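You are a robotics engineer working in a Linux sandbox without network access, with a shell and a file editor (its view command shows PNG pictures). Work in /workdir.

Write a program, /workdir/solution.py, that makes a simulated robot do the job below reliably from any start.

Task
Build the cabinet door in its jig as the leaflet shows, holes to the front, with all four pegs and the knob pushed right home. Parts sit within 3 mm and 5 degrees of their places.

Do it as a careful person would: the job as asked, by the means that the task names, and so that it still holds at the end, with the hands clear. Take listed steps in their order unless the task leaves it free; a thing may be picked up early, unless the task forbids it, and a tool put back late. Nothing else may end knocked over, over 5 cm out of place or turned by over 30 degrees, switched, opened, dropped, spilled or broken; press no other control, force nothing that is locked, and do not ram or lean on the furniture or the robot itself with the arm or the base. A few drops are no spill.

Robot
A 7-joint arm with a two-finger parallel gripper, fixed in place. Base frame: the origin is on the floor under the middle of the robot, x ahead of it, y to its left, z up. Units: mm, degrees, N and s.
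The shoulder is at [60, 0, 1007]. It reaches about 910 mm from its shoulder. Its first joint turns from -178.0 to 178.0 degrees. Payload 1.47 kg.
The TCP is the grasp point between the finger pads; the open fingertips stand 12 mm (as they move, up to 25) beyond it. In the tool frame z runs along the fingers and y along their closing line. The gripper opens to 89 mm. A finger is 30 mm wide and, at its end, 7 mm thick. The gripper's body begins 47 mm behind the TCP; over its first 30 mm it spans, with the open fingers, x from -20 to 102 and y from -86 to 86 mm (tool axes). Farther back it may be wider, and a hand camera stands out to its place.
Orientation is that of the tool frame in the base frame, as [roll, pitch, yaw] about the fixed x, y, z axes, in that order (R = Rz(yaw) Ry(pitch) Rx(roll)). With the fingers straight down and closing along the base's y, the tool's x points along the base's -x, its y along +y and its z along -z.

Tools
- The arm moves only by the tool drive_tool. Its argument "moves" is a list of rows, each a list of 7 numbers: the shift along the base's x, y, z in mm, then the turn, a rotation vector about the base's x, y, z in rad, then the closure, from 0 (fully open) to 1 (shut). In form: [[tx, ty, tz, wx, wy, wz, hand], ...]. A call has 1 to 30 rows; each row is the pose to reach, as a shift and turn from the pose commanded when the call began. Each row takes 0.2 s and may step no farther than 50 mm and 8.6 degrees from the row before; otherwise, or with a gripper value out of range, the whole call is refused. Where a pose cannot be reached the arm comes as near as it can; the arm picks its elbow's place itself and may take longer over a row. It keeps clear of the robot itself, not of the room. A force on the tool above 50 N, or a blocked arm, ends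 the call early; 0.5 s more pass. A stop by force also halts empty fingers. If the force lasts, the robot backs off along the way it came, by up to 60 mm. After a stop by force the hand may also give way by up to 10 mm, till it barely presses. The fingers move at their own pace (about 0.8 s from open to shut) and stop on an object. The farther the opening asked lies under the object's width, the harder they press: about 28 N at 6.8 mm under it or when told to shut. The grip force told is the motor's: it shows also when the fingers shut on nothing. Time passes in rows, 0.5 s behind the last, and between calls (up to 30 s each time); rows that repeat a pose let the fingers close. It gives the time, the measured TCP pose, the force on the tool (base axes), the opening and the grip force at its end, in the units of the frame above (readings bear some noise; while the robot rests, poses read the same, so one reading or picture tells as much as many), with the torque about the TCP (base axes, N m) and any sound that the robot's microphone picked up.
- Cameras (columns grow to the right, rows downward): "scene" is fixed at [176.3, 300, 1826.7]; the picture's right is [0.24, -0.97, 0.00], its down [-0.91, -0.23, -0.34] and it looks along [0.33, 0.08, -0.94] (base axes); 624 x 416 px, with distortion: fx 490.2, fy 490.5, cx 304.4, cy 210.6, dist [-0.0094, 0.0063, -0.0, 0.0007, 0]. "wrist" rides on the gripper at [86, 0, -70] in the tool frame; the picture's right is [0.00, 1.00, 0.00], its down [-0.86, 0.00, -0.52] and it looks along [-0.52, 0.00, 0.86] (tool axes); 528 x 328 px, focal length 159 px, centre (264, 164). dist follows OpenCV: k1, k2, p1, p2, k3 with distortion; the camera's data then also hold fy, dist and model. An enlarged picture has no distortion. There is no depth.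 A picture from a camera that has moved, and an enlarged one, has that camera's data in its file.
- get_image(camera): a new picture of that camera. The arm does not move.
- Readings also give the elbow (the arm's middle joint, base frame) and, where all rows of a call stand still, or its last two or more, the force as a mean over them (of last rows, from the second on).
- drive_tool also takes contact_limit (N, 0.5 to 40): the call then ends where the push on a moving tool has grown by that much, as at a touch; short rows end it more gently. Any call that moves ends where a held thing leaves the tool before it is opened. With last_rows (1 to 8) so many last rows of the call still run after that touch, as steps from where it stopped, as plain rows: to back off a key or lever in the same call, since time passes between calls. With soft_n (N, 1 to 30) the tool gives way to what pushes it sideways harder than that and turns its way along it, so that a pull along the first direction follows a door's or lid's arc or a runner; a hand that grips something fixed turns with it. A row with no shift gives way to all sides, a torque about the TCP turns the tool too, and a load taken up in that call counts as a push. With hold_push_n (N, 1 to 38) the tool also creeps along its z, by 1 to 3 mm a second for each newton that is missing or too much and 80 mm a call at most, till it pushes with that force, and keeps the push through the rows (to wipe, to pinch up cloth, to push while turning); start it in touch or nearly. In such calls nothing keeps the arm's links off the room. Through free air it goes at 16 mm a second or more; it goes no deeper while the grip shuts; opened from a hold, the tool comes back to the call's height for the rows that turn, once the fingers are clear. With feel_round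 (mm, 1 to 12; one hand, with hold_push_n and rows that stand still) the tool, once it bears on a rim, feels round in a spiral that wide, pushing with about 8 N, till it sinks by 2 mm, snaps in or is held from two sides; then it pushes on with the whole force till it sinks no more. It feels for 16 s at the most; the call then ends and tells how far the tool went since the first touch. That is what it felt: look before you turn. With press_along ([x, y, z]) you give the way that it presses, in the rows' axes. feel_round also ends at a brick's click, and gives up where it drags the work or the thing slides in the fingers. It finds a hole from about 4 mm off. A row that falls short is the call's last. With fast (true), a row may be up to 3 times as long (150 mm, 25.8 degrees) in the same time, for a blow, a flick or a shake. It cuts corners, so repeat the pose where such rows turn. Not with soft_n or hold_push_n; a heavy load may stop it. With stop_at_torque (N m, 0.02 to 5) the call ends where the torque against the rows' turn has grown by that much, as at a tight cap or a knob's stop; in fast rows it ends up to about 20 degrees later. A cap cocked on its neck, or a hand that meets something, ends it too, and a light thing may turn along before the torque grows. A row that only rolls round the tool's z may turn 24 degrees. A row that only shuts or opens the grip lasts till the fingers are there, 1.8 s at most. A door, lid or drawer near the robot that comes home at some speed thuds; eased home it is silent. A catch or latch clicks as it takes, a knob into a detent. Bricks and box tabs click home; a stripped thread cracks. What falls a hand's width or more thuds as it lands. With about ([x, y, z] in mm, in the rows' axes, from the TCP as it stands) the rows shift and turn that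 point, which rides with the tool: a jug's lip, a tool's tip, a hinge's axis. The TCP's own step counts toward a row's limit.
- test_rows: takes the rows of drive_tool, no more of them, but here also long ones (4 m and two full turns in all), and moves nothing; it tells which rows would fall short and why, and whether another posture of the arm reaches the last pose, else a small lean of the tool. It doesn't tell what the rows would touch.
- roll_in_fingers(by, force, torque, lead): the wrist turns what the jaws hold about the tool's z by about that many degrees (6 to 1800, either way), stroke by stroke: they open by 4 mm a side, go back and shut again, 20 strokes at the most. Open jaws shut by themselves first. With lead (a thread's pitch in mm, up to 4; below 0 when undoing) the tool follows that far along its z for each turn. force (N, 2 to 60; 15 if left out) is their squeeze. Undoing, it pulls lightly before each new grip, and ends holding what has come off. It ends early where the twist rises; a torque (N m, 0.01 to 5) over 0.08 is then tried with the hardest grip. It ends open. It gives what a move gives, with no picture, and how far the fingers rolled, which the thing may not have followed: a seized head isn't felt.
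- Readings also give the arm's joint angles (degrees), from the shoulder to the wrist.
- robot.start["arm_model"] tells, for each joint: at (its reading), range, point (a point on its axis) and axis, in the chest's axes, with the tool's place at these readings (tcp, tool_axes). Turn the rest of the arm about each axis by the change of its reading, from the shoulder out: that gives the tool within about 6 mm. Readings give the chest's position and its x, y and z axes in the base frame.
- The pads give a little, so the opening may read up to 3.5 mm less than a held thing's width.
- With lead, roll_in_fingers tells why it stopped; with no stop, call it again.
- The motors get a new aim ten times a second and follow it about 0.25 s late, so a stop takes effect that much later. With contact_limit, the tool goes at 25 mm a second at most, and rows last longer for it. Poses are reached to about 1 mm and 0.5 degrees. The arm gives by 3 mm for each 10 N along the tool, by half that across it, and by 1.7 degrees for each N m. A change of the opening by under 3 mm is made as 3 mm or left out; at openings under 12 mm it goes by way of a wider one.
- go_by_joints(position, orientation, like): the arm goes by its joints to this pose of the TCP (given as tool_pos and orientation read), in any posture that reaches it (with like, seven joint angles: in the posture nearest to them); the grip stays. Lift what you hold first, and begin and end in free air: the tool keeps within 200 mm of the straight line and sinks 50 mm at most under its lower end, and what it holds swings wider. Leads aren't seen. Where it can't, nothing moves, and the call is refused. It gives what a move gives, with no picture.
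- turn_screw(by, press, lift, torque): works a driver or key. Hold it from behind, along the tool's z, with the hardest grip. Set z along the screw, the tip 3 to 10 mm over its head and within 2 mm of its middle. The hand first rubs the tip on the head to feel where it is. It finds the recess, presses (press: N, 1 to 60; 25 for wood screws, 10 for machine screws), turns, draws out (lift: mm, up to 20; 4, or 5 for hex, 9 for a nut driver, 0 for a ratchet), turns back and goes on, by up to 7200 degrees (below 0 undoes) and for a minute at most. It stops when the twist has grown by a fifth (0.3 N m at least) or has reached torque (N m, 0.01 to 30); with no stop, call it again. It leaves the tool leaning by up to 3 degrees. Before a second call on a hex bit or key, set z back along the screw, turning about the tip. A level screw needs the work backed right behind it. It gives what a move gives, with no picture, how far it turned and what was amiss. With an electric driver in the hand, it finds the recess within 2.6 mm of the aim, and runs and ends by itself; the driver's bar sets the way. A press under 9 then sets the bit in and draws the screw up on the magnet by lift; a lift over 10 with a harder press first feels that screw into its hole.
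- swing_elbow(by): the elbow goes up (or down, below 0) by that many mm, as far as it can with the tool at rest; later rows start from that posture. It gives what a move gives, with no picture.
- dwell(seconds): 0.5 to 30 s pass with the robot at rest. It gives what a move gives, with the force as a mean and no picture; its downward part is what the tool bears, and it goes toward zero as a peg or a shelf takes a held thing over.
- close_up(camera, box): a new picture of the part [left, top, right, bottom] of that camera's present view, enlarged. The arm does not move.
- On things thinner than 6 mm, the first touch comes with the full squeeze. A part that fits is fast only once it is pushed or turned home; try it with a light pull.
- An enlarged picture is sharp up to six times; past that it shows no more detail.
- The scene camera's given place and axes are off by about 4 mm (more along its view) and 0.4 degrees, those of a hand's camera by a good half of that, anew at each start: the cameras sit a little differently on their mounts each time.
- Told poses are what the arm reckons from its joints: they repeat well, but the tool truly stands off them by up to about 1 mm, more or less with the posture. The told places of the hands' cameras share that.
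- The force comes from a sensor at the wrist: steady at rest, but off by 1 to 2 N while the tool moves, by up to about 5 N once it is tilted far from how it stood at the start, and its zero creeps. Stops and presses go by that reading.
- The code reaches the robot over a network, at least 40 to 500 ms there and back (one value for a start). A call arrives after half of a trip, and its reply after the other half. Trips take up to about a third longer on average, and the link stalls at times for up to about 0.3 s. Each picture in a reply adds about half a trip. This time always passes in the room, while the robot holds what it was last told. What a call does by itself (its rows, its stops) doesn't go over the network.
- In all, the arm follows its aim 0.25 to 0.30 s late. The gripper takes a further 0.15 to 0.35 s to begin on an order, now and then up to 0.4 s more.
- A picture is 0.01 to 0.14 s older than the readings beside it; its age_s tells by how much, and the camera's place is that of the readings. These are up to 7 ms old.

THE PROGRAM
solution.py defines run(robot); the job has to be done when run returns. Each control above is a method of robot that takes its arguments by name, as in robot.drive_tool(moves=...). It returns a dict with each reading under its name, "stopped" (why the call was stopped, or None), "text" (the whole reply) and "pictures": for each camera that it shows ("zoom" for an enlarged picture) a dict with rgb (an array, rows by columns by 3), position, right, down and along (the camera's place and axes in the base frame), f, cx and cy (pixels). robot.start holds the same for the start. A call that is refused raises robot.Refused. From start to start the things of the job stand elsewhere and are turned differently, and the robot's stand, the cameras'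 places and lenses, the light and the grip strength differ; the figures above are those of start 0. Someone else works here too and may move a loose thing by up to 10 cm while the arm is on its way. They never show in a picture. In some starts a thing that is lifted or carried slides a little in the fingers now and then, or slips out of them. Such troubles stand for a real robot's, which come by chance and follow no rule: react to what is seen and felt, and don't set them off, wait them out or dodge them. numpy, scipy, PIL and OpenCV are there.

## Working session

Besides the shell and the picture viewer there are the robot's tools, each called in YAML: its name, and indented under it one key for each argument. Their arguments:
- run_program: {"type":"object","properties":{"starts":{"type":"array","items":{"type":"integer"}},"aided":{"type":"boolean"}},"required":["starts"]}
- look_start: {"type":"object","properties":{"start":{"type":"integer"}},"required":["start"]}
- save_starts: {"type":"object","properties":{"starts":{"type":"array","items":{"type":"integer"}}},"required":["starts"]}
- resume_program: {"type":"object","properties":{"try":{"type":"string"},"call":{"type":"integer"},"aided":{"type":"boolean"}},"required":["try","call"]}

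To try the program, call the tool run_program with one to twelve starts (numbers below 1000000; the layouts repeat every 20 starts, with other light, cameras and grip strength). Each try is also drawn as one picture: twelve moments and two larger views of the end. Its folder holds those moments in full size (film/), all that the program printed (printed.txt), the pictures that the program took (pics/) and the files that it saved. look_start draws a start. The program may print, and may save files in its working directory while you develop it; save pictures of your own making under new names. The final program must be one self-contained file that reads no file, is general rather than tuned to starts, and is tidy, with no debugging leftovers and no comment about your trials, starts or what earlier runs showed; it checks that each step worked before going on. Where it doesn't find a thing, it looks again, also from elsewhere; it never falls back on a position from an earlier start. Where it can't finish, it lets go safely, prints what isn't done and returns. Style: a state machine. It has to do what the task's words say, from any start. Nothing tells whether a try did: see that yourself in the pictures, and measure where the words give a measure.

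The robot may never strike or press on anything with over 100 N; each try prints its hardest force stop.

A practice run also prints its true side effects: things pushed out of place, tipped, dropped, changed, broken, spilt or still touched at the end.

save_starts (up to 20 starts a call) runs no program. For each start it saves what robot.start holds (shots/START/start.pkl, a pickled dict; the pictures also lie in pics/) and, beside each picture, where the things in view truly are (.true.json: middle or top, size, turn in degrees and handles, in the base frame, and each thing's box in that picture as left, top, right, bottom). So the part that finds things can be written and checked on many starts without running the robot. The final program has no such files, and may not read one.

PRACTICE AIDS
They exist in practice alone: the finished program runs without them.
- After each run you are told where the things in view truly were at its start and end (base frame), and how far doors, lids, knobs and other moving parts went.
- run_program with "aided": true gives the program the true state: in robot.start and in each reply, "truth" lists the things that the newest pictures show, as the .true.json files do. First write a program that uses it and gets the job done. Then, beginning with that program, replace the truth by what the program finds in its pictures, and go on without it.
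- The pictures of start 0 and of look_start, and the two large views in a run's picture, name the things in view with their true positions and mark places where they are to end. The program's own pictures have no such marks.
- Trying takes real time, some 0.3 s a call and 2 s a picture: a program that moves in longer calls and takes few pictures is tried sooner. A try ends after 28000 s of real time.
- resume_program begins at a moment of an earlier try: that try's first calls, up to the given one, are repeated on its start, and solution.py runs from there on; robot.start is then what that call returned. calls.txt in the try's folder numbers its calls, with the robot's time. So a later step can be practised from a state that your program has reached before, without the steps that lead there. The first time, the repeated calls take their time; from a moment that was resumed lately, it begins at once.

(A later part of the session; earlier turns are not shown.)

```bash
cd /workdir && cat src/10_geom.py src/20_solids.py src/25_kit.py src/30_fit.py src/32_spot.py
```

```text
import contextlib
import copy
import functools
import itertools
from dataclasses import dataclass

import cv2
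import numpy as np
from scipy import linalg, ndimage
from scipy.spatial import ConvexHull
from scipy.spatial.transform import Rotation


# ---------------------------------------------------------------------------
# Poses: 4 x 4 matrices, in mm; angles in degrees
# ---------------------------------------------------------------------------

X, Y, Z = np.eye(3)


def shift(x=0.0, y=0.0, z=0.0):
    pose = np.eye(4)
    pose[:3, 3] = x, y, z
    return pose


def turn(axis, degrees):
    return nudge([0, 0, 0, *(np.asarray(axis) * degrees)])


def nudge(six):
    """The pose of a shift (first three) and a rotation vector (last three)."""
    pose = shift(*six[:3])
    pose[:3, :3] = cv2.Rodrigues(np.radians(np.array(six[3:], float)))[0]
    return pose


def six_of(pose):
    return np.r_[pose[:3, 3], Rotation.from_matrix(pose[:3, :3]).as_rotvec(degrees=True)]


def inv(pose):
    back = np.eye(4)
    back[:3, :3] = pose[:3, :3].T
    back[:3, 3] = -pose[:3, :3].T @ pose[:3, 3]
    return back


def apply(pose, points):
    return np.asarray(points) @ pose[:3, :3].T + pose[:3, 3]


def frame(x, y, z, origin):
    pose = shift(*origin)
    pose[:3, :3] = Rotation.from_matrix(np.column_stack([x, y, z])).as_matrix()
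    return pose


def unit(vector):
    return vector / np.maximum(np.linalg.norm(vector, axis=-1, keepdims=True), 1e-9)


def heading(vector):
    return np.degrees(np.arctan2(vector[1], vector[0]))


def apart(a, b):
    """How far two poses are from each other, in mm and in degrees."""
    six = six_of(inv(a) @ b)
    return np.linalg.norm(six[:3]), np.linalg.norm(six[3:])


# ---------------------------------------------------------------------------
# Shapes: convex solids, and the edges that a camera sees of them
# ---------------------------------------------------------------------------

class Solid:
    """The convex hull of some corners."""

    def __init__(self, corners):
        hull = ConvexHull(corners)
        self.planes = np.unique(hull.equations.round(5), axis=0)
        edges, sides = [], []
        for face, others in enumerate(hull.neighbors):
            for k, other in enumerate(others):
                normals = hull.equations[[face, other], :3]
                if face < other and normals[0] @ normals[1] < 0.9999:
                    edges.append(hull.points[np.delete(hull.simplices[face], k)])
                    sides.append(normals)
        self.edges, self.sides = np.array(edges), np.array(sides)

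    def distance(self, points):
        """About how far points lie outside; below zero inside."""
        return (points @ self.planes[:, :3].T + self.planes[:, 3]).max(axis=-1)

    def hides(self, eye, points, margin):
        at_eye = self.planes[:, :3] @ eye + self.planes[:, 3] - margin
        at_end = points @ self.planes[:, :3].T + self.planes[:, 3] - margin
        crossing = at_eye / (at_eye - at_end + 1e-12)
        enter = np.where(at_eye > 0, np.where(at_end > 0, 2.0, crossing), 0.0).max(axis=1)
        leave = np.where((at_eye <= 0) & (at_end > 0), crossing, 1.0).min(axis=1)
        return (enter > 0) & (enter < leave)


def box_corners(x, y, z):
    return np.array(list(itertools.product(x, y, z)), float)


def box(x, y, z):
    return Solid(box_corners(x, y, z))


def span(size, middle=0.0):
    return np.array([middle - size / 2, middle + size / 2])


def bevelled(x, y, z, inset, rise):
    """A box that is bevelled round its face at z[1]."""
    narrower = np.array([inset, -inset])
    brim = z[1] - np.sign(z[1] - z[0]) * rise
    return Solid(np.vstack([box_corners(x, y, [z[0], brim]),
                            box_corners(x + narrower, y + narrower, [z[1]])]))


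def loop(points):
    return np.stack([points, np.roll(points, -1, axis=0)], axis=1)


def rectangle(x, y, z):
    return loop(box_corners(x, y, z)[[0, 1, 3, 2]])


def ring(radius, y, count=24):
    angles = np.arange(count) * 2 * np.pi / count
    return np.column_stack([radius * np.cos(angles), np.full(count, y), radius * np.sin(angles)])


def spread_along(edges, counts):
    """So many points on each edge, and the edge's direction at each."""
    edge = np.repeat(np.arange(len(edges)), counts)
    share = (np.arange(len(edge)) - (np.cumsum(counts) - counts)[edge] + 0.5) / counts[edge]
    runs = edges[edge, 1] - edges[edge, 0]
    return edges[edge, 0] + share[:, None] * runs, unit(runs)


class Shape:
    """Solids, and lines on their faces such as the rims of holes."""

    def __init__(self, solids, lines=(), wood=None):
        self.solids, self.lines, self.wood = solids, lines, wood
        self.edges = np.concatenate([solid.edges for solid in solids] + list(lines))
        self.sides = np.concatenate([solid.sides for solid in solids] + [0 * line for line in lines])
        self.crease = np.sum(self.sides[:, 0] * self.sides[:, 1], axis=1) < 0.94
        self.lengths = np.linalg.norm(self.edges[:, 1] - self.edges[:, 0], axis=1)
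        self.corners = np.unique(self.edges.reshape(-1, 3), axis=0)
        self.low, self.high = self.corners.min(axis=0), self.corners.max(axis=0)
        self.radius = np.linalg.norm(self.corners, axis=1).max()
        counts = (self.lengths / max(4, self.radius / 50)).astype(int)
        self.skin = np.vstack([self.corners, spread_along(self.edges, counts)[0],
                               [solid.edges.mean(axis=(0, 1)) for solid in solids]])

    def marks(self, spacing, eye):
        """Points on the edges that face an eye, and the edges' directions there."""
        facing = np.einsum('esk,ek->es', self.sides, eye - self.edges[:, 0]) >= 0
        shown = np.where(self.crease, facing.any(axis=1), facing[:, 0] != facing[:, 1])
        counts = np.maximum(1, np.round((self.lengths[shown] / spacing) ** 0.8))
        return spread_along(self.edges[shown], counts.astype(int))

    def distance(self, points, enough):
        """About how far the nearest of some points lies outside, up to `enough`."""
        near = points[np.all((points > self.low - enough) & (points < self.high + enough), axis=1)]
        return min([enough] + [solid.distance(near).min() for solid in self.solids if len(near)])

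    def hides(self, eye, points, margin):
        hidden = np.zeros(len(points), bool)
        for solid in self.solids:
            hidden |= solid.hides(eye, points, margin)
        return hidden


class Thing:
    """A shape at a pose."""

    def __init__(self, shape, pose):
        self.shape, self.pose = shape, pose

    @property
    def place(self):
        return self.pose[:3, 3]

    @property
    def corners(self):
        return apply(self.pose, self.shape.corners)

    def hides(self, eye, points, margin=-0.08):
        back = inv(self.pose)
        eye, points = apply(back, eye), apply(back, points)
        near = np.linalg.norm(np.cross(unit(points - eye), eye), axis=1) < self.shape.radius + 5
        hidden = np.zeros(len(points), bool)
        if near.any():
            hidden[near] = self.shape.hides(eye, points[near], margin)
        return hidden

    def clearance(self, others, enough):
        """About how far the nearest of other things is, up to `enough`; below zero if they overlap."""
        for other in others:
            distance = np.linalg.norm(other.place - self.place)
            if enough > -3 and distance < self.shape.radius + other.shape.radius + enough:
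                relative = inv(self.pose) @ other.pose
                enough = self.shape.distance(apply(relative, other.shape.skin), enough)
                enough = other.shape.distance(apply(inv(relative), self.shape.skin), enough)
        return enough


def joined(things, pose):
    """Several things as one, with its origin at a pose."""
    members = [(inv(pose) @ thing.pose, thing.shape) for thing in things]
    solids = [Solid(apply(at, solid.edges.reshape(-1, 3))) for at, shape in members for solid in shape.solids]
    return Thing(Shape(solids, [apply(at, line) for at, shape in members for line in shape.lines]), pose)


# ---------------------------------------------------------------------------
# The kit. Each part has the axes of the finished door: x to the right,
# y from the front to the back, z up. Fixtures have their origin on the bench.
# ---------------------------------------------------------------------------

BENCH_TOP = 740.0
RAIL_X = 127.5          # end rails and peg holes, from the middle of a stile
PANEL_X = RAIL_X / 2
HOLE_Z = 7.5            # peg holes, from the middle of a stile toward its groove
KNOB_HOLE = np.array([70.0, 0.0, 4.5])
FACE = -9.5             # the door's front
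DOOR_GIVE = 0.09        # how far the door leans back under a push, for each mm over the lower pegs
SIDES = (-1, 1)

# Kinds of wood: the ranges of their warmth and redness over those of the grey bench.
PLYWOOD = np.array([[25, 70], [-12, 20]])
PALE_WOOD = np.array([[13, 34], [-3, 6]])
DARK_WOOD = np.array([[14, 60], [4.5, 20]])


def jig_shape():
    solids = [box(span(330), [-40, 45], [0, 40])]
    for side in SIDES:
        solids += [bevelled(span(40, 60 * side), span(18, -19), [40, 64], 2, 3),
                   bevelled(span(40, 60 * side), span(30, 25), [40, 80], 2, 3),
                   bevelled(span(14, 158 * side), span(40), [40, 56], 2, 3)]
    return Shape(solids, wood=PLYWOOD)


def stile_shape(groove_side, more_lines=()):
    holes = [rectangle(span(8.7, RAIL_X * side), [FACE], span(8.7, HOLE_Z * groove_side)) for side in SIDES]
    groove = rectangle(span(283), span(7), [22.5 * groove_side])
    return Shape([box(span(300), span(19), span(45))], [groove, *holes, *more_lines], PALE_WOOD)


def rail_shape(groove_sides, holed):
    tenons = [bevelled(span(27), span(6), [55 * end, 83 * end], 1.5, 3) for end in SIDES]
    lines = []
    for side in groove_sides:
        lines.append(rectangle([22.5 * side], span(7), span(110))[::2])
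        lines += [rectangle([22.5 * side, 14.5 * side], span(7), [55 * end])[1:] for end in SIDES]
    if holed:
        lines += [rectangle(span(9.3), [3 * side], span(9.3, 70 * end)) for side in SIDES for end in SIDES]
    return Shape([box(span(45), span(19), span(110)), *tenons], lines, PALE_WOOD)


def turned(*profile):
    return Solid(np.vstack([ring(radius, y) for radius, y in profile]))


JIG = jig_shape()
RAIL_RACK = Shape([box(span(80), span(220), [0, 34])], wood=PLYWOOD)
PANEL_RACK = Shape([box(span(120), span(120), [0, 26])], wood=PLYWOOD)
TRAY = Shape([box(span(210), span(40), [0, 8]), box([-105, 45], span(16), [8, 22]),
              box([60, 105], span(40), [8, 24])], [loop(ring(5, 24, 12)[:, [0, 2, 1]] + 82.5 * X)], PLYWOOD)
HINGE_STILE = stile_shape(1)
KNOB_STILE = stile_shape(-1, [loop(ring(4.6, FACE, 12) + KNOB_HOLE)])
END_RAIL = rail_shape([1], holed=True)
MIDDLE_RAIL = rail_shape(SIDES, holed=False)
PANEL = Shape([Solid(np.vstack([box_corners(span(96.4), span(6), span(119)),
                                box_corners(span(93.4), span(3), span(125))]))], wood=PALE_WOOD)
PEG = Shape([Solid(np.vstack([box_corners(span(8), span(30), span(8)),
                              box_corners(span(5.3), span(34), span(5.3))]))], wood=DARK_WOOD)
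KNOB = Shape([turned((8.2, -20.5), (14, -16.5), (14, -7.5), (7.3, -3.5)), turned((7.3, -3.5), (7.3, 4.5)),
              turned((7.3, 4.5), (9, 8.5)), turned((4.25, 8.5), (4.25, 19.3), (3.2, 20.5))],
             wood=DARK_WOOD)

# The holes and grooves that tell a part's sides apart: (middle, outward direction, direction across).
HOLLOWS = {
    HINGE_STILE: [([x, FACE, HOLE_Z], -Y, X) for x in (-RAIL_X, RAIL_X)]
    + [([x, 0, 22.5], Z, Y) for x in (-RAIL_X, 0, RAIL_X)],
    KNOB_STILE: [([x, FACE, -HOLE_Z], -Y, X) for x in (-RAIL_X, RAIL_X)] + [(KNOB_HOLE + FACE * Y, -Y, X)]
    + [([x, 0, -22.5], -Z, Y) for x in (-RAIL_X, 0, RAIL_X)],
    END_RAIL: [([22.5, 0, z], X, Y) for z in (-30, 0, 30)]}


# ---------------------------------------------------------------------------
# Measuring: fitting shapes to the edges in pictures
# ---------------------------------------------------------------------------

def doubt(mm, degrees, pivot=np.eye(4)):
    """The doubt about a pose: standard deviations along and about the axes of a pivot on it."""
    axes, lever = pivot[:3, :3], np.cross(pivot[:3, 3], pivot[:3, :3].T).T
    return np.block([[axes * mm, np.radians(lever * degrees)], [0 * axes, axes * degrees]])


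class Mount:
    """What is learnt about a camera: how it sits off its told pose, and the tint that it gives to grey."""

    def __init__(self):
        self.pose, self.grey = np.eye(4), np.zeros(2)


class View:
    """A picture with its camera and the robot's parts that stood in the way."""

    def __init__(self, picture, mount, robot_parts=()):
        self.rgb = np.asarray(picture['rgb'])
        self.image = 100 * np.log(cv2.GaussianBlur(self.rgb.astype(np.float32), (0, 0), 0.7) + 25)
        self.told = frame(picture['right'], picture['down'], picture['along'], picture['position'])
        self.mount, self.robot_parts = mount, list(robot_parts)
        self.focal = np.array([picture['f'], picture.get('fy', picture['f'])])
        self.centre = np.array([picture['cx'], picture['cy']])
        self.size = np.array(self.rgb.shape[1::-1])
        slope = np.linalg.norm(np.gradient(cv2.blur(self.image, (1, 7))[::4], axis=1), axis=2)
        self.grain = max(0.4, float(np.median(slope)))

    @property
    def pose(self):
        return self.told @ self.mount.pose

    def tints(self):
        """The warmth and the redness of each pixel."""
        return cv2.GaussianBlur(self.image @ np.float32([[1, 1], [0, -2], [-1, 1]]), (0, 0), 1.0)

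    def likeness(self, wood):
        """How much each pixel looks like a kind of wood, from 0 to 1."""
        tints = self.tints - self.mount.grey
        beyond = np.abs(tints - tints.clip(*wood.T)) / [6, 2.5]
        return (1 - beyond.max(axis=2)).clip(0, 1).astype(np.float32)

    def project(self, points):
        """Pixels (counted from the picture's corner) and depths of points."""
        local = apply(inv(self.pose), points)
        depth = np.maximum(local[..., 2], 1e-3)
        return local[..., :2] / depth[..., None] * self.focal + self.centre, depth

    def shows(self, points, things, border=6):
        pixels, depth = self.project(points)
        seen = (depth > 15) & np.all((pixels > border) & (pixels < self.size - border), axis=1)
        for thing in list(things) + self.robot_parts:
            if seen.any():
                seen[seen] = ~thing.hides(self.pose[:3, 3], points[seen])
        return seen

    def read(self, image, pixels):
        """An image's values at these pixels; zero outside it."""
        count = pixels.size // 2
        grid = np.resize((pixels - 0.5).clip(-1e4, 1e4).astype(np.float32), (count // 1000 + 1, 1000, 2))
        values = cv2.remap(image, grid, None, cv2.INTER_LINEAR).reshape(-1, *image.shape[2:])
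        return values[:count].reshape(pixels.shape[:-1] + image.shape[2:])


class Trace:
    """The edges that a view shows within `reach` mm across each visible edge of a thing."""

    PEAKS = 6

    def __init__(self, view, thing, things, reach):
        self.view, self.thing = view, thing
        eye = apply(inv(thing.pose), view.pose[:3, 3])
        spacing = np.clip(5 * np.linalg.norm(eye) / view.focal[0], thing.shape.radius / 100, 8)
        marks, ways = thing.shape.marks(spacing, eye)
        seen = view.shows(apply(thing.pose, marks), [thing] + [t for t in things if t is not thing])
        self.marks, ways = marks[seen], ways[seen]
        self.count = len(self.marks)
        if not self.count:
            return
        self.pixels, depth = view.project(apply(thing.pose, self.marks))
        along = unit(view.project(apply(thing.pose, self.marks + 0.1 * ways))[0] - self.pixels)
        self.across = along[:, ::-1] * [1, -1]
        self.scale = view.focal[0] / depth                   # pixels a mm
        self.blur = np.hypot(0.45, 0.1 * self.scale)         # pixels by which a true edge may be off
        self._find_peaks(along, np.clip(reach * self.scale, 3, 110))

    def _find_peaks(self, along, reach):
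        steps = np.arange(-int(reach.max()) - 3, int(reach.max()) + 4)
        lines = self.pixels[:, None] + steps[:, None] * self.across[:, None]
        profile = np.mean([self.view.read(self.view.image, lines + k * along[:, None])
                           for k in (-3, -1.5, 0, 1.5, 3)], axis=0)
        slope = np.linalg.norm(np.gradient(profile, axis=1), axis=2)
        usable = (np.abs(steps) <= reach[:, None]) & np.all((lines > 4) & (lines < self.view.size - 4), axis=2)
        peaks = slope * (slope == ndimage.maximum_filter1d(slope, 5, axis=1)) * usable
        best = np.argsort(-peaks, axis=1)[:, :self.PEAKS]
        rows = np.arange(self.count)[:, None]
        left, top, right = (slope[rows, (best + k).clip(0, len(steps) - 1)] for k in (-1, 0, 1))
        self.offsets = steps[best] + np.clip(0.5 * (right - left) / (2 * top - left - right + 1e-6), -0.5, 0.5)
        contrast = peaks[rows, best] / self.view.grain
        self.strengths = np.clip(np.log(contrast / 2 + 1e-6) / 2, 0, 1) ** 0.7

    def misses(self):
        """How far each edge found lies from where the present poses put it, in pixels."""
        pixels = self.view.project(apply(self.thing.pose, self.marks))[0]
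        return self.offsets - np.sum((pixels - self.pixels) * self.across, axis=1)[:, None]

    def slopes(self, unknown):
        """How the edges move in the picture as a thing or a mount is nudged."""
        relative = inv(self.view.pose) @ self.thing.pose
        local = apply(relative, self.marks)
        pull = np.column_stack([self.across, -np.sum(self.across * local[:, :2], axis=1) / local[:, 2]])
        pull *= self.scale[:, None]
        if unknown is self.view.mount:
            return -np.hstack([pull, np.radians(np.cross(local, pull))])
        pull = pull @ relative[:3, :3]
        return np.hstack([pull, np.radians(np.cross(self.marks, pull))]) * (unknown is self.thing)


class Fit:
    """The edges of some things in some views, as a linear problem in the unknown poses.

    `doubts` gives the doubt about each unknown."""

    def __init__(self, views, traced, things, doubts, reach):
        self.doubts, self.support, self.share = doubts, 0.0, 0.0
        traces = [Trace(view, thing, things, reach) for view in views for thing in traced]
        traces = [trace for trace in traces if trace.count]
        self.count = sum(trace.count for trace in traces)
        if not self.count:
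            return
        self.misses = np.vstack([trace.misses() for trace in traces])
        self.strengths = np.vstack([trace.strengths for trace in traces])
        self.scale = np.concatenate([trace.scale for trace in traces])
        self.blur = np.concatenate([trace.blur for trace in traces])
        self.foremost = np.concatenate([np.full(trace.count, trace.thing is traced[0]) for trace in traces])
        self.slopes = np.vstack([np.hstack([trace.slopes(unknown) @ spread
                                            for unknown, spread in doubts.items()]) for trace in traces])

    def _match(self, guesses, slack):
        """For each guess and mark: the weight and the miss of the edge that suits it best."""
        width = np.hypot(self.blur, slack * self.scale)
        moved = guesses @ self.slopes.T
        weights = self.strengths * np.exp(-0.25 * ((self.misses - moved[..., None]) / width[:, None]) ** 2)
        return weights.max(axis=2), self.misses[np.arange(self.count), weights.argmax(axis=2)], width

    def settle(self, guesses, slacks, prior):
        """Draw each guess to the edges near it; return the best one."""
        for slack in slacks:
            weights, misses, width = self._match(guesses, slack)
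            weighted = (self.slopes * (0.25 * weights / width ** 2)[..., None]).transpose(0, 2, 1)
            normal = weighted @ self.slopes + np.eye(len(prior))
            guesses = np.linalg.solve(normal, weighted @ misses[..., None] + prior[:, None])[..., 0]
        weights = self._match(guesses, 0)[0]
        best = np.argmax(weights.sum(axis=1) - 0.5 * np.sum((guesses - prior) ** 2, axis=1))
        told = self.slopes / self.blur[:, None]
        least = linalg.eigvalsh(told.T * weights[best] @ told + 0.5 * np.eye(len(prior)),
                                told.T @ told + np.eye(len(prior)))[0]
        self.support = (2 * weights[best].mean() + least) / 3
        self.share = weights[best] @ self.foremost / (self.foremost.sum() + 1)
        self.covariance = np.linalg.inv(normal[best])
        return guesses[best]

    def search(self, slack):
        """The best of many guesses from all over the range of doubt."""
        guesses = np.random.default_rng(0).normal(size=(600, self.slopes.shape[1]))
        guesses[0] = 0
        scores = np.concatenate([self._match(some, slack)[0].sum(axis=1) for some in np.split(guesses, 20)])
        chosen = guesses[np.r_[0, np.argsort(-scores)[:14]]]
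        return self.settle(chosen, slack * np.array([1.5, 1, 1, 0.7, 0.5, 0.35, 0.2, 0.1, 0, 0]), guesses[0])

    def adopt(self, guess):
        for (unknown, spread), six in zip(self.doubts.items(), guess.reshape(-1, 6)):
            unknown.pose = unknown.pose @ nudge(spread @ six)


def measure(views, traced, things, doubts, reach):
    """Move the unknowns till the traced things fit the views; `things` may hide them.

    Returns the last fit, whose `support` is the share of the edges that were found."""
    done = np.zeros(6 * len(doubts))
    for stage, width in enumerate([reach, min(reach, 2.5), 1.0]):
        fit = Fit(views, traced, things, doubts, width)
        if fit.count < 8:
            break
        if stage == 0:
            guess = fit.search(reach / 8)
        else:
            guess = fit.settle(0 * done[None], width * np.array([0.2, 0.1, 0.05, 0, 0]), -done)
        fit.adopt(guess)
        done += guess
    return fit


# ---------------------------------------------------------------------------
# Searching: where on the bench a shape lies
# ---------------------------------------------------------------------------

BEARINGS = 12


def patch(pose, x, y, depth=1):
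    """A level area on which things may lie."""
    return Thing(Shape([box(x, y, [-depth, 0])]), pose)


def resting(shape, pose):
    """The pose raised or lowered till the shape lies on the plane z = 0."""
    return shift(z=-apply(pose, shape.corners)[:, 2].min()) @ pose


def edge_maps(view, leeway):
    """For each of some bearings: how clear an edge of that bearing runs within `leeway` pixels."""
    slopes = np.stack(np.gradient(view.image, axis=(1, 0)), axis=-1)
    xx, xy, yy = (cv2.GaussianBlur(np.sum(slopes[..., a] * slopes[..., b], axis=2), (0, 0), 0.8)
                  for a, b in ((0, 0), (0, 1), (1, 1)))
    contrast = np.sqrt(np.hypot(xx - yy, 2 * xy)) / view.grain
    clear = np.clip(np.log(contrast / 2 + 1e-6) / 1.5, 0, 1) * (contrast >= cv2.blur(contrast, (5, 5)))
    twice = np.arctan2(-2 * xy, yy - xx)
    disc = cv2.getStructuringElement(cv2.MORPH_ELLIPSE, (2 * leeway + 1,) * 2)
    maps = [clear * np.cos(twice - 2 * np.pi * k / BEARINGS).clip(0) ** 4 for k in range(BEARINGS)]
    return np.array([cv2.GaussianBlur(cv2.dilate(one, disc), (0, 0), 0.7 * leeway) for one in maps])


def spot(view, shape, rests, area):
    """Yield (score, pose) for the likely poses of a shape, the best first.

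    `rests` are the ways in which it can be turned, but for its yaw, when it lies on the thing `area`."""
    eye = view.pose[:3, 3]
    pixel = np.linalg.norm(area.corners.mean(axis=0) - eye) / view.focal[0]
    step = max(2 * pixel, np.clip(shape.radius / 25, 1.5, 4))
    edges, likeness = edge_maps(view, max(1, round(step / pixel / 2))), view.likeness(shape.wood)
    xs, ys = (np.arange(area.shape.low[k], area.shape.high[k], step) for k in (0, 1))
    grid = apply(area.pose, np.stack(np.meshgrid(xs, ys, 0), axis=-1).reshape(-1, 3))
    found = []
    for rest in rests:
        rest = resting(shape, rest)
        zenith = apply(inv(rest), 1e5 * Z)
        marks, ways = shape.marks(shape.radius / 12, zenith)
        shown = ~shape.hides(zenith, marks, -0.1)
        marks, ways = marks[shown], ways[shown]
        weights = 1 / np.sum((ways @ ways.T) ** 4, axis=1)      # each direction counts alike
        chosen = np.unique(np.searchsorted(np.cumsum(weights), np.linspace(0.005, 0.995, 70) * weights.sum()))
        marks, ways = marks[chosen], ways[chosen]
        weights = 1 / np.sum((ways @ ways.T) ** 4, axis=1)
        places = grid[view.read(likeness, view.project(grid + Z * apply(rest, marks)[:, 2].mean())[0]) > 0.4]
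        inner = (0.7 * marks + 0.3 * marks.mean(axis=0))[::max(1, len(marks) // 14)]
        for yaw in np.arange(0, 360, np.degrees(1.5 * step / np.ptp(apply(rest, marks), axis=0).max() * 2)):
            pose = turn(Z, yaw) @ rest
            colour = view.read(likeness, view.project(places[:, None] + apply(pose, inner))[0]).mean(axis=1)
            kept, colour = places[colour > 0.5], colour[colour > 0.5]
            if not len(kept):
                continue
            pixels = view.project(kept[:, None] + apply(pose, marks))[0]
            runs = view.project(kept[:, None] + apply(pose, marks + ways))[0] - pixels
            bearings = np.round(np.arctan2(runs[..., 1], runs[..., 0]) * BEARINGS / np.pi).astype(int)
            cells = pixels.clip(0, view.size - 1).astype(int)
            scores = colour * (edges[bearings % BEARINGS, cells[..., 1], cells[..., 0]] @ weights) / weights.sum()
            found += [(scores[k], shift(*kept[k]) @ pose) for k in np.argsort(-scores)[:60] if scores[k] > 0.2]
    found.sort(key=lambda entry: -entry[0])
    poses = np.array([pose for _, pose in found])
    fresh = np.ones(len(found), bool)
    for k, (score, pose) in enumerate(found):
        if fresh[k]:
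            yield score, pose
            fresh &= ((np.linalg.norm(poses[:, :3, 3] - pose[:3, 3], axis=1) > 2.5 * step)
                      | (np.sum(poses[:, :3, :3] * pose[:3, :3], axis=(1, 2)) < 2.8))
```

```bash
cd /workdir && cat src/35_hand.py src/37_leaflet.py src/40_kin.py src/50_arm.py
```

```text
# ---------------------------------------------------------------------------
# The hand, in tool axes
# ---------------------------------------------------------------------------

FULL_GAP = 88.8


def fingertip(gap):
    """How far the fingertips stand beyond the TCP: they swing on 55 mm links."""
    return np.sqrt(55 ** 2 - (gap / 2 - 8.9) ** 2) - 30.04


@functools.lru_cache(maxsize=None)
def hand_shape(gap):
    tip, pad = fingertip(gap), gap / 2
    solids = [Solid(np.vstack([box_corners(span(42), span(106), [-45]),
                               box_corners(span(70), span(110), [-125])])),
              Solid(np.vstack([ring(44, z, 8)[:, [0, 2, 1]] for z in (-125, -300)])),
              Solid(np.vstack([box_corners([70, 111], span(38), [-60, -100]),
                               box_corners([36], span(20), [-125])])),
              box([-58, -30], span(40), [-118, -76])]
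    for side in SIDES:
        solids += [box(span(31), [side * pad, side * (pad + 7)], [tip - 46, tip]),
                   box(span(18), [side * (pad + 7), side * (pad + 13)], [tip - 46, tip - 8]),
                   Solid(np.vstack([box_corners(span(30), [side * (pad + 4), side * (pad + 18)], [tip - 40]),
                                    box_corners(span(30), [side * 14, side * (0.6 * pad + 58)], [-62, -95])]))]
    return Shape(solids)


def hand_at(pose, gap):
    return Thing(hand_shape(round(gap)), pose)


def downward(yaw=0.0, tilt=0.0):
    """The hand pointing down with its camera toward -y, then tilted to point toward +y, then yawed."""
    return turn(Z, yaw) @ turn(X, tilt) @ frame(-Y, -X, -Z, [0, 0, 0])


# ---------------------------------------------------------------------------
# The parts' kinds, and the leaflet's steps
# ---------------------------------------------------------------------------

@dataclass(eq=False)
class Grip:
    pose: np.ndarray        # the tool's pose on the part
    width: float
    cost: float = 0.0


@dataclass(eq=False)
class Kind:
    shape: Shape
    symmetries: list        # turns that leave it as it is
    rests: list             # turns in which it lies still
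    grips: list             # grips in which it can be fitted
    handles: list           # grips in which it can only be moved
    perches: list           # groups of turns in which to set it down for a new grip, the best first
    head: Grip              # where the shut fingers press it home
    mouth: float            # how far from its seat it has to enter an opening
    plug: bool = False      # it is a tight fit and goes in from the front, not from above


@dataclass(eq=False)
class Step:
    name: str
    kind: Kind
    seat: np.ndarray        # the part's pose on the jig
    part: Thing = None      # the part that sits there


def grip_at(point, attitude, width, depth, aside=0.0, cost=0.0):
    """The grip that has a point `depth` behind the fingertips and `aside` from their middle."""
    return Grip(shift(*point) @ attitude @ shift(-aside, 0, depth - fingertip(width)), width, cost)


def fan(axes, width, points, tilts=range(0, 360, 18), cost=0.0):
    """Grips that close along the x of `axes`, from several directions, with more or less of the pads."""
    pads = [(12, 0), (7, 0), (2.5, 0)] + [(depth, aside * side) for side in SIDES for depth, aside in
                                         ((1.5, 3), (7, 7), (4, 7), (7, 12), (3, 12), (1.5, 14))]
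    attitudes = [axes @ downward(yaw, tilt) for yaw in (0, 180) for tilt in tilts]
    return [grip_at(point, attitude, width, depth, aside, cost + 10 * rank + 60 / min(depth, 16 - abs(aside)))
            for rank, point in enumerate(points) for attitude in attitudes for depth, aside in pads]


def turns(axis, count):
    return [turn(axis, 360 * k / count) for k in range(count)]


def yawed(attitudes, count=2):
    return [yaw @ attitude for attitude in attitudes for yaw in turns(Z, count)]


UPRIGHT = np.eye(4)
HALF_TURNS = [UPRIGHT, turn(Z, 180), turn(X, 180), turn(Y, 180)]
ALONG_X, ALONG_Y, ALONG_Z = UPRIGHT, turn(Z, 90), turn(Y, 90)
SLANTS = np.array([18, 36, 54])     # tilts that lower the camera
KNOB_LEAN = 17.6        # how far the stem of a lying knob points down


def top_grips(top, places):
    return [grip_at([x, 0, top], downward(yaw), 19, depth, cost=abs(x) / 3 + 22 - depth)
            for depth in (22, 11) for yaw in (-90, 90) for x in places]


def stiles(shape, mouth):
    handles = (fan(ALONG_Y, 19, [[0, 0, 0], [0, 0, 12], [0, 0, -12], [35, 0, 0], [-35, 0, 0]])
               + fan(ALONG_Z, 45, [[0, 0, 0], [35, 0, 0], [-35, 0, 0]]))
    perches = [yawed([UPRIGHT]), yawed([turn(Y, 90), turn(Y, -90)]), yawed(turns(X, 4)[1:])]
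    return Kind(shape, [UPRIGHT], turns(X, 4), top_grips(22.5, (0, 18, -18)), handles, perches,
                grip_at([0, 0, 22.5], downward(), 0, 0), mouth)


def rails(shape, symmetries):
    grips = top_grips(55, [0])
    for tilts, cost in ((SLANTS, 10), (-SLANTS, 22)):
        grips += fan(ALONG_Y, 19, [[0, 0, 40]], tilts, cost) + fan(ALONG_X, 45, [[0, 0, 35], [0, 0, 10]], tilts, cost)
    points = [[0, 0, 0], [0, 0, 35]]
    rests = [turn(X, 90), turn(Y, 90), turn(Y, -90)]
    perches = [yawed([turn(Z, 90) @ rests[0], *rests[1:]])]
    return Kind(shape, symmetries, rests, grips, fan(ALONG_X, 45, points) + fan(ALONG_Y, 19, points), perches,
                grip_at([0, 0, 83], downward(), 0, 0), 28)


def panels():
    grips = [grip_at([0, 0, 62.5], downward(yaw, tilt), 6, depth, cost=abs(depth - 36) / 10 + abs(tilt) / 5)
             for depth in (36, 46, 56) for tilt in range(-45, 46, 15) for yaw in (-90, 90)]
    grips += fan(ALONG_Y, 6, [[x, 0, 50] for x in (0, 25, -25)], [0, *SLANTS, *-SLANTS], 25)
    handles = fan(ALONG_Y, 6, [[0, 0, 48], [34, 0, 48], [34, 0, 25]])
    return Kind(PANEL, HALF_TURNS, [turn(X, 90)], grips, handles, [],
                grip_at([0, 0, 62.5], downward(), 0, 0), 146)


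def pegs():
    symmetries = [end @ roll for end in turns(Z, 2) for roll in turns(Y, 4)]
    grips = [grip_at([0, -1, z], downward(0, 25), 8, 0, -15, 3 * (z + 2)) for z in np.arange(-2, 3.6, 0.5)]
    handles = fan(ALONG_X, 8, [[0, 0, 0], [0, 9, 0]]) + fan(ALONG_Y, 34, [[0, 0, 0]], (-18, 0, 18), 30)
    return Kind(PEG, symmetries, [UPRIGHT], grips, handles, [],
                grip_at([0, -17, 0], downward(0, 30), 0, 0, -15), 15, plug=True)


def knobs():
    grips = [grip_at([0, -12, 0], downward(0, tilt), 28, 8, aside, tilt / 3 - 2 * aside)
             for aside in (-2, -9, -12) for tilt in (KNOB_LEAN, 30, 45)]
    return Kind(KNOB, turns(Y, 24), [turn(X, -KNOB_LEAN), turn(X, 90)], grips, fan(ALONG_X, 28, [[0, -12, 0]]),
                [yawed([turn(X, -KNOB_LEAN), turn(X, 9)], 4)], grip_at([0, -20.5, 0], downward(0, 30), 0, 0, -15),
                12, plug=True)


def leaflet():
    """The steps, in their order."""
    end_rail, panel, peg = rails(END_RAIL, turns(X, 2)), panels(), pegs()
    return [Step('hinge stile', stiles(HINGE_STILE, 40), shift(0, 0, 62.5)),
            Step('left rail', end_rail, shift(-RAIL_X, 0, 140)),
            Step('middle rail', rails(MIDDLE_RAIL, HALF_TURNS), shift(0, 0, 140)),
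            Step('right rail', end_rail, shift(RAIL_X, 0, 140) @ turn(Z, 180)),
            Step('left panel', panel, shift(-PANEL_X, 0, 139.5)),
            Step('right panel', panel, shift(PANEL_X, 0, 139.5)),
            Step('knob stile', stiles(KNOB_STILE, 28), shift(0, 0, 217.5)),
            Step('lower left peg', peg, shift(-RAIL_X, -11.5, 70)),
            Step('lower right peg', peg, shift(RAIL_X, -11.5, 70)),
            Step('upper left peg', peg, shift(-RAIL_X, -11.5, 210)),
            Step('upper right peg', peg, shift(RAIL_X, -11.5, 210)),
            Step('knob', knobs(), shift(70, -18, 222))]


# ---------------------------------------------------------------------------
# The arm's kinematics
# ---------------------------------------------------------------------------

class Kinematics:
    EASE = np.array([0.1, 0.1, 0.4, 0.1, 0.45, 0.1, 0.05])    # dislike of each joint's departure
    EASY = np.array([0.0, 20.0, 0.0, 100.0, 0.0, 50.0, 0.0])
    MARGINS = np.array([22, 22, 22, 12, 22, 22, 9])           # how far each joint should stay from its ends
    MAST = np.array([-90.0, 165.0])                           # the pole on the robot's stand
    STRAIGHT = 33.0                                           # the elbow's reading near full stretch
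    NEAREST = 170.0                                           # how near the wrist may come to the first axis

    def __init__(self, start):
        model = start['arm_model']
        chest = frame(*start['chest axes'], start['chest position'])
        self.at = np.array(model['at'])
        self.low, self.high = np.array(model['range']).T
        self.low[3] = self.STRAIGHT
        self.points = apply(chest, model['point'])
        self.axes = unit(np.array(model['axis'])) @ chest[:3, :3].T
        self.tool = chest @ frame(*model['tool_axes'], model['tcp'])

    def forward(self, joints):
        """The tool's pose, and a point and the axis of each joint."""
        pose, points, axes = np.eye(4), [], []
        for point, axis, angle in zip(self.points, self.axes, joints - self.at):
            points.append(apply(pose, point))
            axes.append(pose[:3, :3] @ axis)
            step = turn(axis, angle)
            step[:3, 3] = point - step[:3, :3] @ point
            pose = pose @ step
        return pose @ self.tool, np.array(points), np.array(axes)

    def strain(self, joints, relax=True):
        """Residuals that grow in awkward postures and near the joints' ends, and their slopes."""
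        margins = self.MARGINS if relax else 5
        over = joints - np.clip(joints, self.low + margins, self.high - margins)
        residuals = np.r_[relax * self.EASE * (joints - self.EASY), 3 * over]
        return residuals, np.vstack([np.diag(relax * self.EASE), np.diag(3.0 * (over != 0))])

    def solve(self, goal, joints, relax=True):
        """A posture for a pose: the easiest found from these joints, or else the nearest; or None."""
        joints = np.array(joints, float)
        for _ in range(40):
            pose, points, axes = self.forward(joints)
            miss = np.r_[goal[:3, 3] - pose[:3, 3], 5 * six_of(goal @ inv(pose))[3:]]
            slopes = np.vstack([np.radians(np.cross(axes, pose[:3, 3] - points)).T, 5 * axes.T])
            residuals, eases = self.strain(joints, relax)
            normal = 30 * slopes.T @ slopes + eases.T @ eases + 0.5 * np.eye(7)
            step = np.linalg.solve(normal, 30 * slopes.T @ miss - eases.T @ residuals)
            size = np.abs(step).max()
            joints += step * min(1.0, 25 / max(size, 1e-9))
            if size < 0.2:
                break
        room = np.minimum(joints - self.low, self.high - joints).min()
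        cramped = (np.linalg.norm((points[4] - points[0])[:2]) < self.NEAREST
                   or relax and np.linalg.norm(points[3, :2] - self.MAST) < 135)
        return joints if room > 3 and np.linalg.norm(miss) < 3 and not cramped else None

    def postures(self, goal):
        """(cost, joints) of the postures that reach a pose, the easiest first."""
        bearing = heading(apply(goal, [0, 0, -200]) - self.points[0])
        found = []
        for roll in (-120, 120):
            joints = self.solve(goal, [bearing, 20, 0, 100, 0, 50, roll])
            if joints is not None and all(np.abs(joints - other).max() > 10 for _, other in found):
                found.append((np.linalg.norm(self.strain(joints)[0]), joints))
        return sorted(found, key=lambda entry: entry[0])


# ---------------------------------------------------------------------------
# Moving and looking
# ---------------------------------------------------------------------------

class Trouble(Exception):
    """A step did not work."""


class Limbs:
    """The arm in a posture, as a string of balls."""

    RADIUS = 62.0

    def __init__(self, kinematics, joints):
        self.tool, points, axes = kinematics.forward(joints)
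        knees = [points[1], points[3], points[4] - 300 * axes[4], points[4], apply(self.tool, [0, 0, -270])]
        self.centres = np.vstack([np.linspace(a, b, 7) for a, b in zip(knees, knees[1:])])

    def hides(self, eye, points):
        misses = np.linalg.norm(np.cross(unit(points - eye)[:, None], self.centres - eye), axis=2)
        return misses.min(axis=1) < self.RADIUS

    def clearance(self, things, enough):
        return min(thing.shape.distance(apply(inv(thing.pose), self.centres), enough + self.RADIUS)
                   for thing in things) - self.RADIUS


class Arm:
    """The robot's moves. `aim` is the pose commanded, `pose` the pose measured."""

    ROOM = 14.0     # the clearance kept on long ways
    CLUTTER = patch(shift(z=BENCH_TOP + 45), span(4000), span(4000), 300)      # what may lie about unknown
    # Postures on the way: how much of the first joint's and of the others' turns is done, and how far it is raised.
    DETOURS = [None, (0.5, 0.5, 12), (0, 1, 0), (1, 0, 0), (0, 0.5, 20), (1, 0.5, 20)]

    def __init__(self, robot):
        self.robot, self.kinematics = robot, Kinematics(robot.start)
        self.held = None        # the thing in the fingers
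        self.in_hand = None     # its pose in tool axes
        self.snapped = False    # a snap has been heard
        self._note(robot.start)
        self.aim = self.pose
        self.closure = 0.0

    def call(self, control, **arguments):
        try:
            return getattr(self.robot, control)(**arguments)
        except self.robot.Refused as refusal:
            raise Trouble(f'{control} was refused: {refusal}') from None

    def _note(self, reply):
        self.pose = shift(*reply['tool_pos'])
        self.pose[:3, :3] = Rotation.from_euler('xyz', reply['orientation'], degrees=True).as_matrix()
        self.joints, self.force = np.array(reply['joint angles']), np.array(reply['ft_force'])
        self.gap = reply['finger_gap']
        if self.held:
            self.held.pose = self.pose @ self.in_hand

    def _arrive(self, reply, goal):
        """Take in a move's reply; tell whether the move ran to its end."""
        self._note(reply)
        self.snapped |= 'snap' in reply['text']
        touched = 'as much as was asked' in (reply['stopped'] or '')
        if touched:
            way = six_of(inv(self.aim) @ goal)
            share = six_of(inv(self.aim) @ self.pose)[:3] @ way[:3] / max(way[:3] @ way[:3], 1.0)
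            self.aim = self.aim @ nudge(share * way)
        elif reply['stopped'] or 'out of reach' in reply['text']:
            self.aim = self.pose
            raise Trouble(reply['stopped'] or 'a pose is out of reach')
        else:
            self.aim = goal
        return not touched

    def follow(self, poses, limit=None):
        """Go through poses, one a row; False if a touch of `limit` N ended the move."""
        options = {'contact_limit': float(limit)} if limit else {}
        for some in np.array_split(poses, 1 + len(poses) // 25):
            rows = [[*(pose - self.aim)[:3, 3].tolist(), *np.radians(six_of(pose @ inv(self.aim))[3:]).tolist(),
                     self.closure] for pose in some]
            if not self._arrive(self.call('drive_tool', moves=rows, **options), some[-1]):
                return False
        return True

    def drive(self, goal, pace=25.0, limit=None):
        """Go straight to a pose at `pace` mm a row."""
        distance, angle = apart(self.aim, goal)
        shares = np.linspace(0, 1, 2 + int(max(distance / pace, angle / 6)))[1:]
        return self.follow([self.aim @ nudge(share * six_of(inv(self.aim) @ goal)) for share in shares], limit)

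    def swing(self, first, last):
        """Go from one stop (pose, joints) to the next on the way that even turns of the joints give."""
        misses = [six_of(inv(self.kinematics.forward(joints)[0]) @ pose) for pose, joints in (first, last)]

        def pose_at(share):
            joints = first[1] + share * (last[1] - first[1])
            return self.kinematics.forward(joints)[0] @ nudge(misses[0] + share * (misses[1] - misses[0]))

        shares = np.linspace(0, 1, 25)
        rows = np.cumsum([0] + [max(np.divide(apart(pose_at(a), pose_at(b)), [40, 7]))
                                for a, b in zip(shares, shares[1:])])
        self.follow([pose_at(np.interp(row, rows, shares)) for row in np.linspace(0, rows[-1], 2 + int(rows[-1]))[1:]])

    def set_gap(self, gap):
        closure = float(np.clip(1 - gap / FULL_GAP, 0, 1))
        if closure != self.closure:
            self.closure = closure
            self.drive(self.aim)

    def clearance(self, pose, things, enough):
        """The clearance of the hand and of what it holds at a pose, up to `enough`."""
        enough = hand_at(pose, self.gap).clearance(things, enough)
        return Thing(self.held.shape, pose @ self.in_hand).clearance(things, enough) if self.held else enough

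    def _roomy(self, pose, things):
        """Whether the hand is well clear at a pose, and what it holds would be clear after sliding down."""
        return (self.clearance(pose, [self.CLUTTER, *things], self.ROOM) >= self.ROOM
                and not (self.held and self.clearance(shift(z=-25) @ pose, things, 0) < 0))

    def _exits(self, pose, joints, things):
        """The roomy stops (pose, joints) at a pose, straight above it, and above it toward the robot."""
        stops = [(pose, joints)]
        for way in (Z, Z - 0.6 * unit(pose[:3, 3] * [1, 1, 0])):
            raised = joints
            for rise in (25, 50, 85, 125, 170, 220, 280):
                above = shift(*(rise * way)) @ pose
                raised = self.kinematics.solve(above, raised, relax=False)
                if raised is None or self.clearance(above, things, 0) < 0:
                    break
                stops.append((above, raised))
            else:
                break
        return [stop for stop in stops if self._roomy(stop[0], things)]

    def _swings_freely(self, first, last, things):
        count = 3 + int(np.abs((last - first) * [3, 3, 2, 2, 1.5, 1.5, 1]).max() / 6)
        path = (Limbs(self.kinematics, joints) for joints in np.linspace(first, last, count))
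        return all(self._roomy(limbs.tool, things) and limbs.clearance(things, self.ROOM) > self.ROOM - 0.1
                   for limbs in path)

    def _route(self, goal, things):
        """The stops of a free way to a pose: over the present one, perhaps a detour, and over the goal."""
        ups = self._exits(self.aim, self.joints, things)
        postures = sorted(self.kinematics.postures(goal),
                          key=lambda entry: entry[0] + 0.015 * np.abs(entry[1] - self.joints).max())
        for _, posture in postures:
            downs = self._exits(goal, posture, things)
            pairs = sorted(itertools.product(ups, downs), key=lambda pair: pair[0][0][2, 3] + pair[1][0][2, 3])
            for detour, (up, down) in itertools.product(self.DETOURS, pairs):
                stops = [up, down]
                if detour:
                    slewed, bent, raised = detour
                    between = up[1] + np.r_[slewed, [bent] * 6] * (down[1] - up[1]) - raised * np.eye(7)[1]
                    stops.insert(1, (self.kinematics.forward(between)[0], between))
                if all(self._swings_freely(a[1], b[1], things) for a, b in zip(stops, stops[1:])):
                    return stops
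        raise Trouble('there is no free way' if postures else 'a pose is out of reach')

    def travel(self, goal, things):
        """Go to a pose through free air: up, across and down, as low as things allow."""
        stops = self._route(goal, things)
        if apart(self.aim, stops[0][0])[0] > 1:
            self.drive(stops[0][0])
        for first, last in zip(stops, stops[1:]):
            self.swing(first, last)
        planned, present = (self.kinematics.forward(joints)[1][3] for joints in (stops[-1][1], self.joints))
        if np.linalg.norm(planned - present) > 50 and present[2] < planned[2]:
            self._arrive(self.call('swing_elbow', by=float(planned[2] - present[2] + 10)), self.aim)
        if apart(self.aim, goal)[0] > 1:
            self.drive(goal, 15)


class Eyes:
    def __init__(self, robot, arm):
        self.arm = arm
        self.mounts = {'wrist': Mount(), 'scene': Mount()}
        self.whole = {name: View(robot.start['pictures'][name], mount) for name, mount in self.mounts.items()}
        self.on_hand = inv(arm.pose) @ self.whole['wrist'].told

    def look(self, camera, points, border=8.0):
        """An enlarged picture of these points and `border` mm round them."""
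        arm, whole = self.arm, self.whole[camera]
        in_the_way = [hand_at(arm.pose, arm.gap)]
        if camera == 'wrist':
            whole.told = arm.pose @ self.on_hand
        else:
            in_the_way.append(Limbs(arm.kinematics, arm.joints))
        pixels, depth = whole.project(np.asarray(points, float))
        room = border * whole.focal[0] / np.maximum(depth[:, None], 50)
        low = (pixels - room).min(axis=0).clip(0, whole.size)
        high = (pixels + room).max(axis=0).clip(0, whole.size)
        half = whole.size / 2 * np.clip(((high - low) / whole.size).max(), 1 / 6, 0.99)
        middle = np.clip((low + high) / 2, half, whole.size - half)
        frame_box = np.r_[middle - half, middle + half].round().astype(int).tolist()
        picture = arm.call('close_up', camera=camera, box=frame_box)['pictures']['zoom']
        return View(picture, self.mounts[camera], in_the_way)
```

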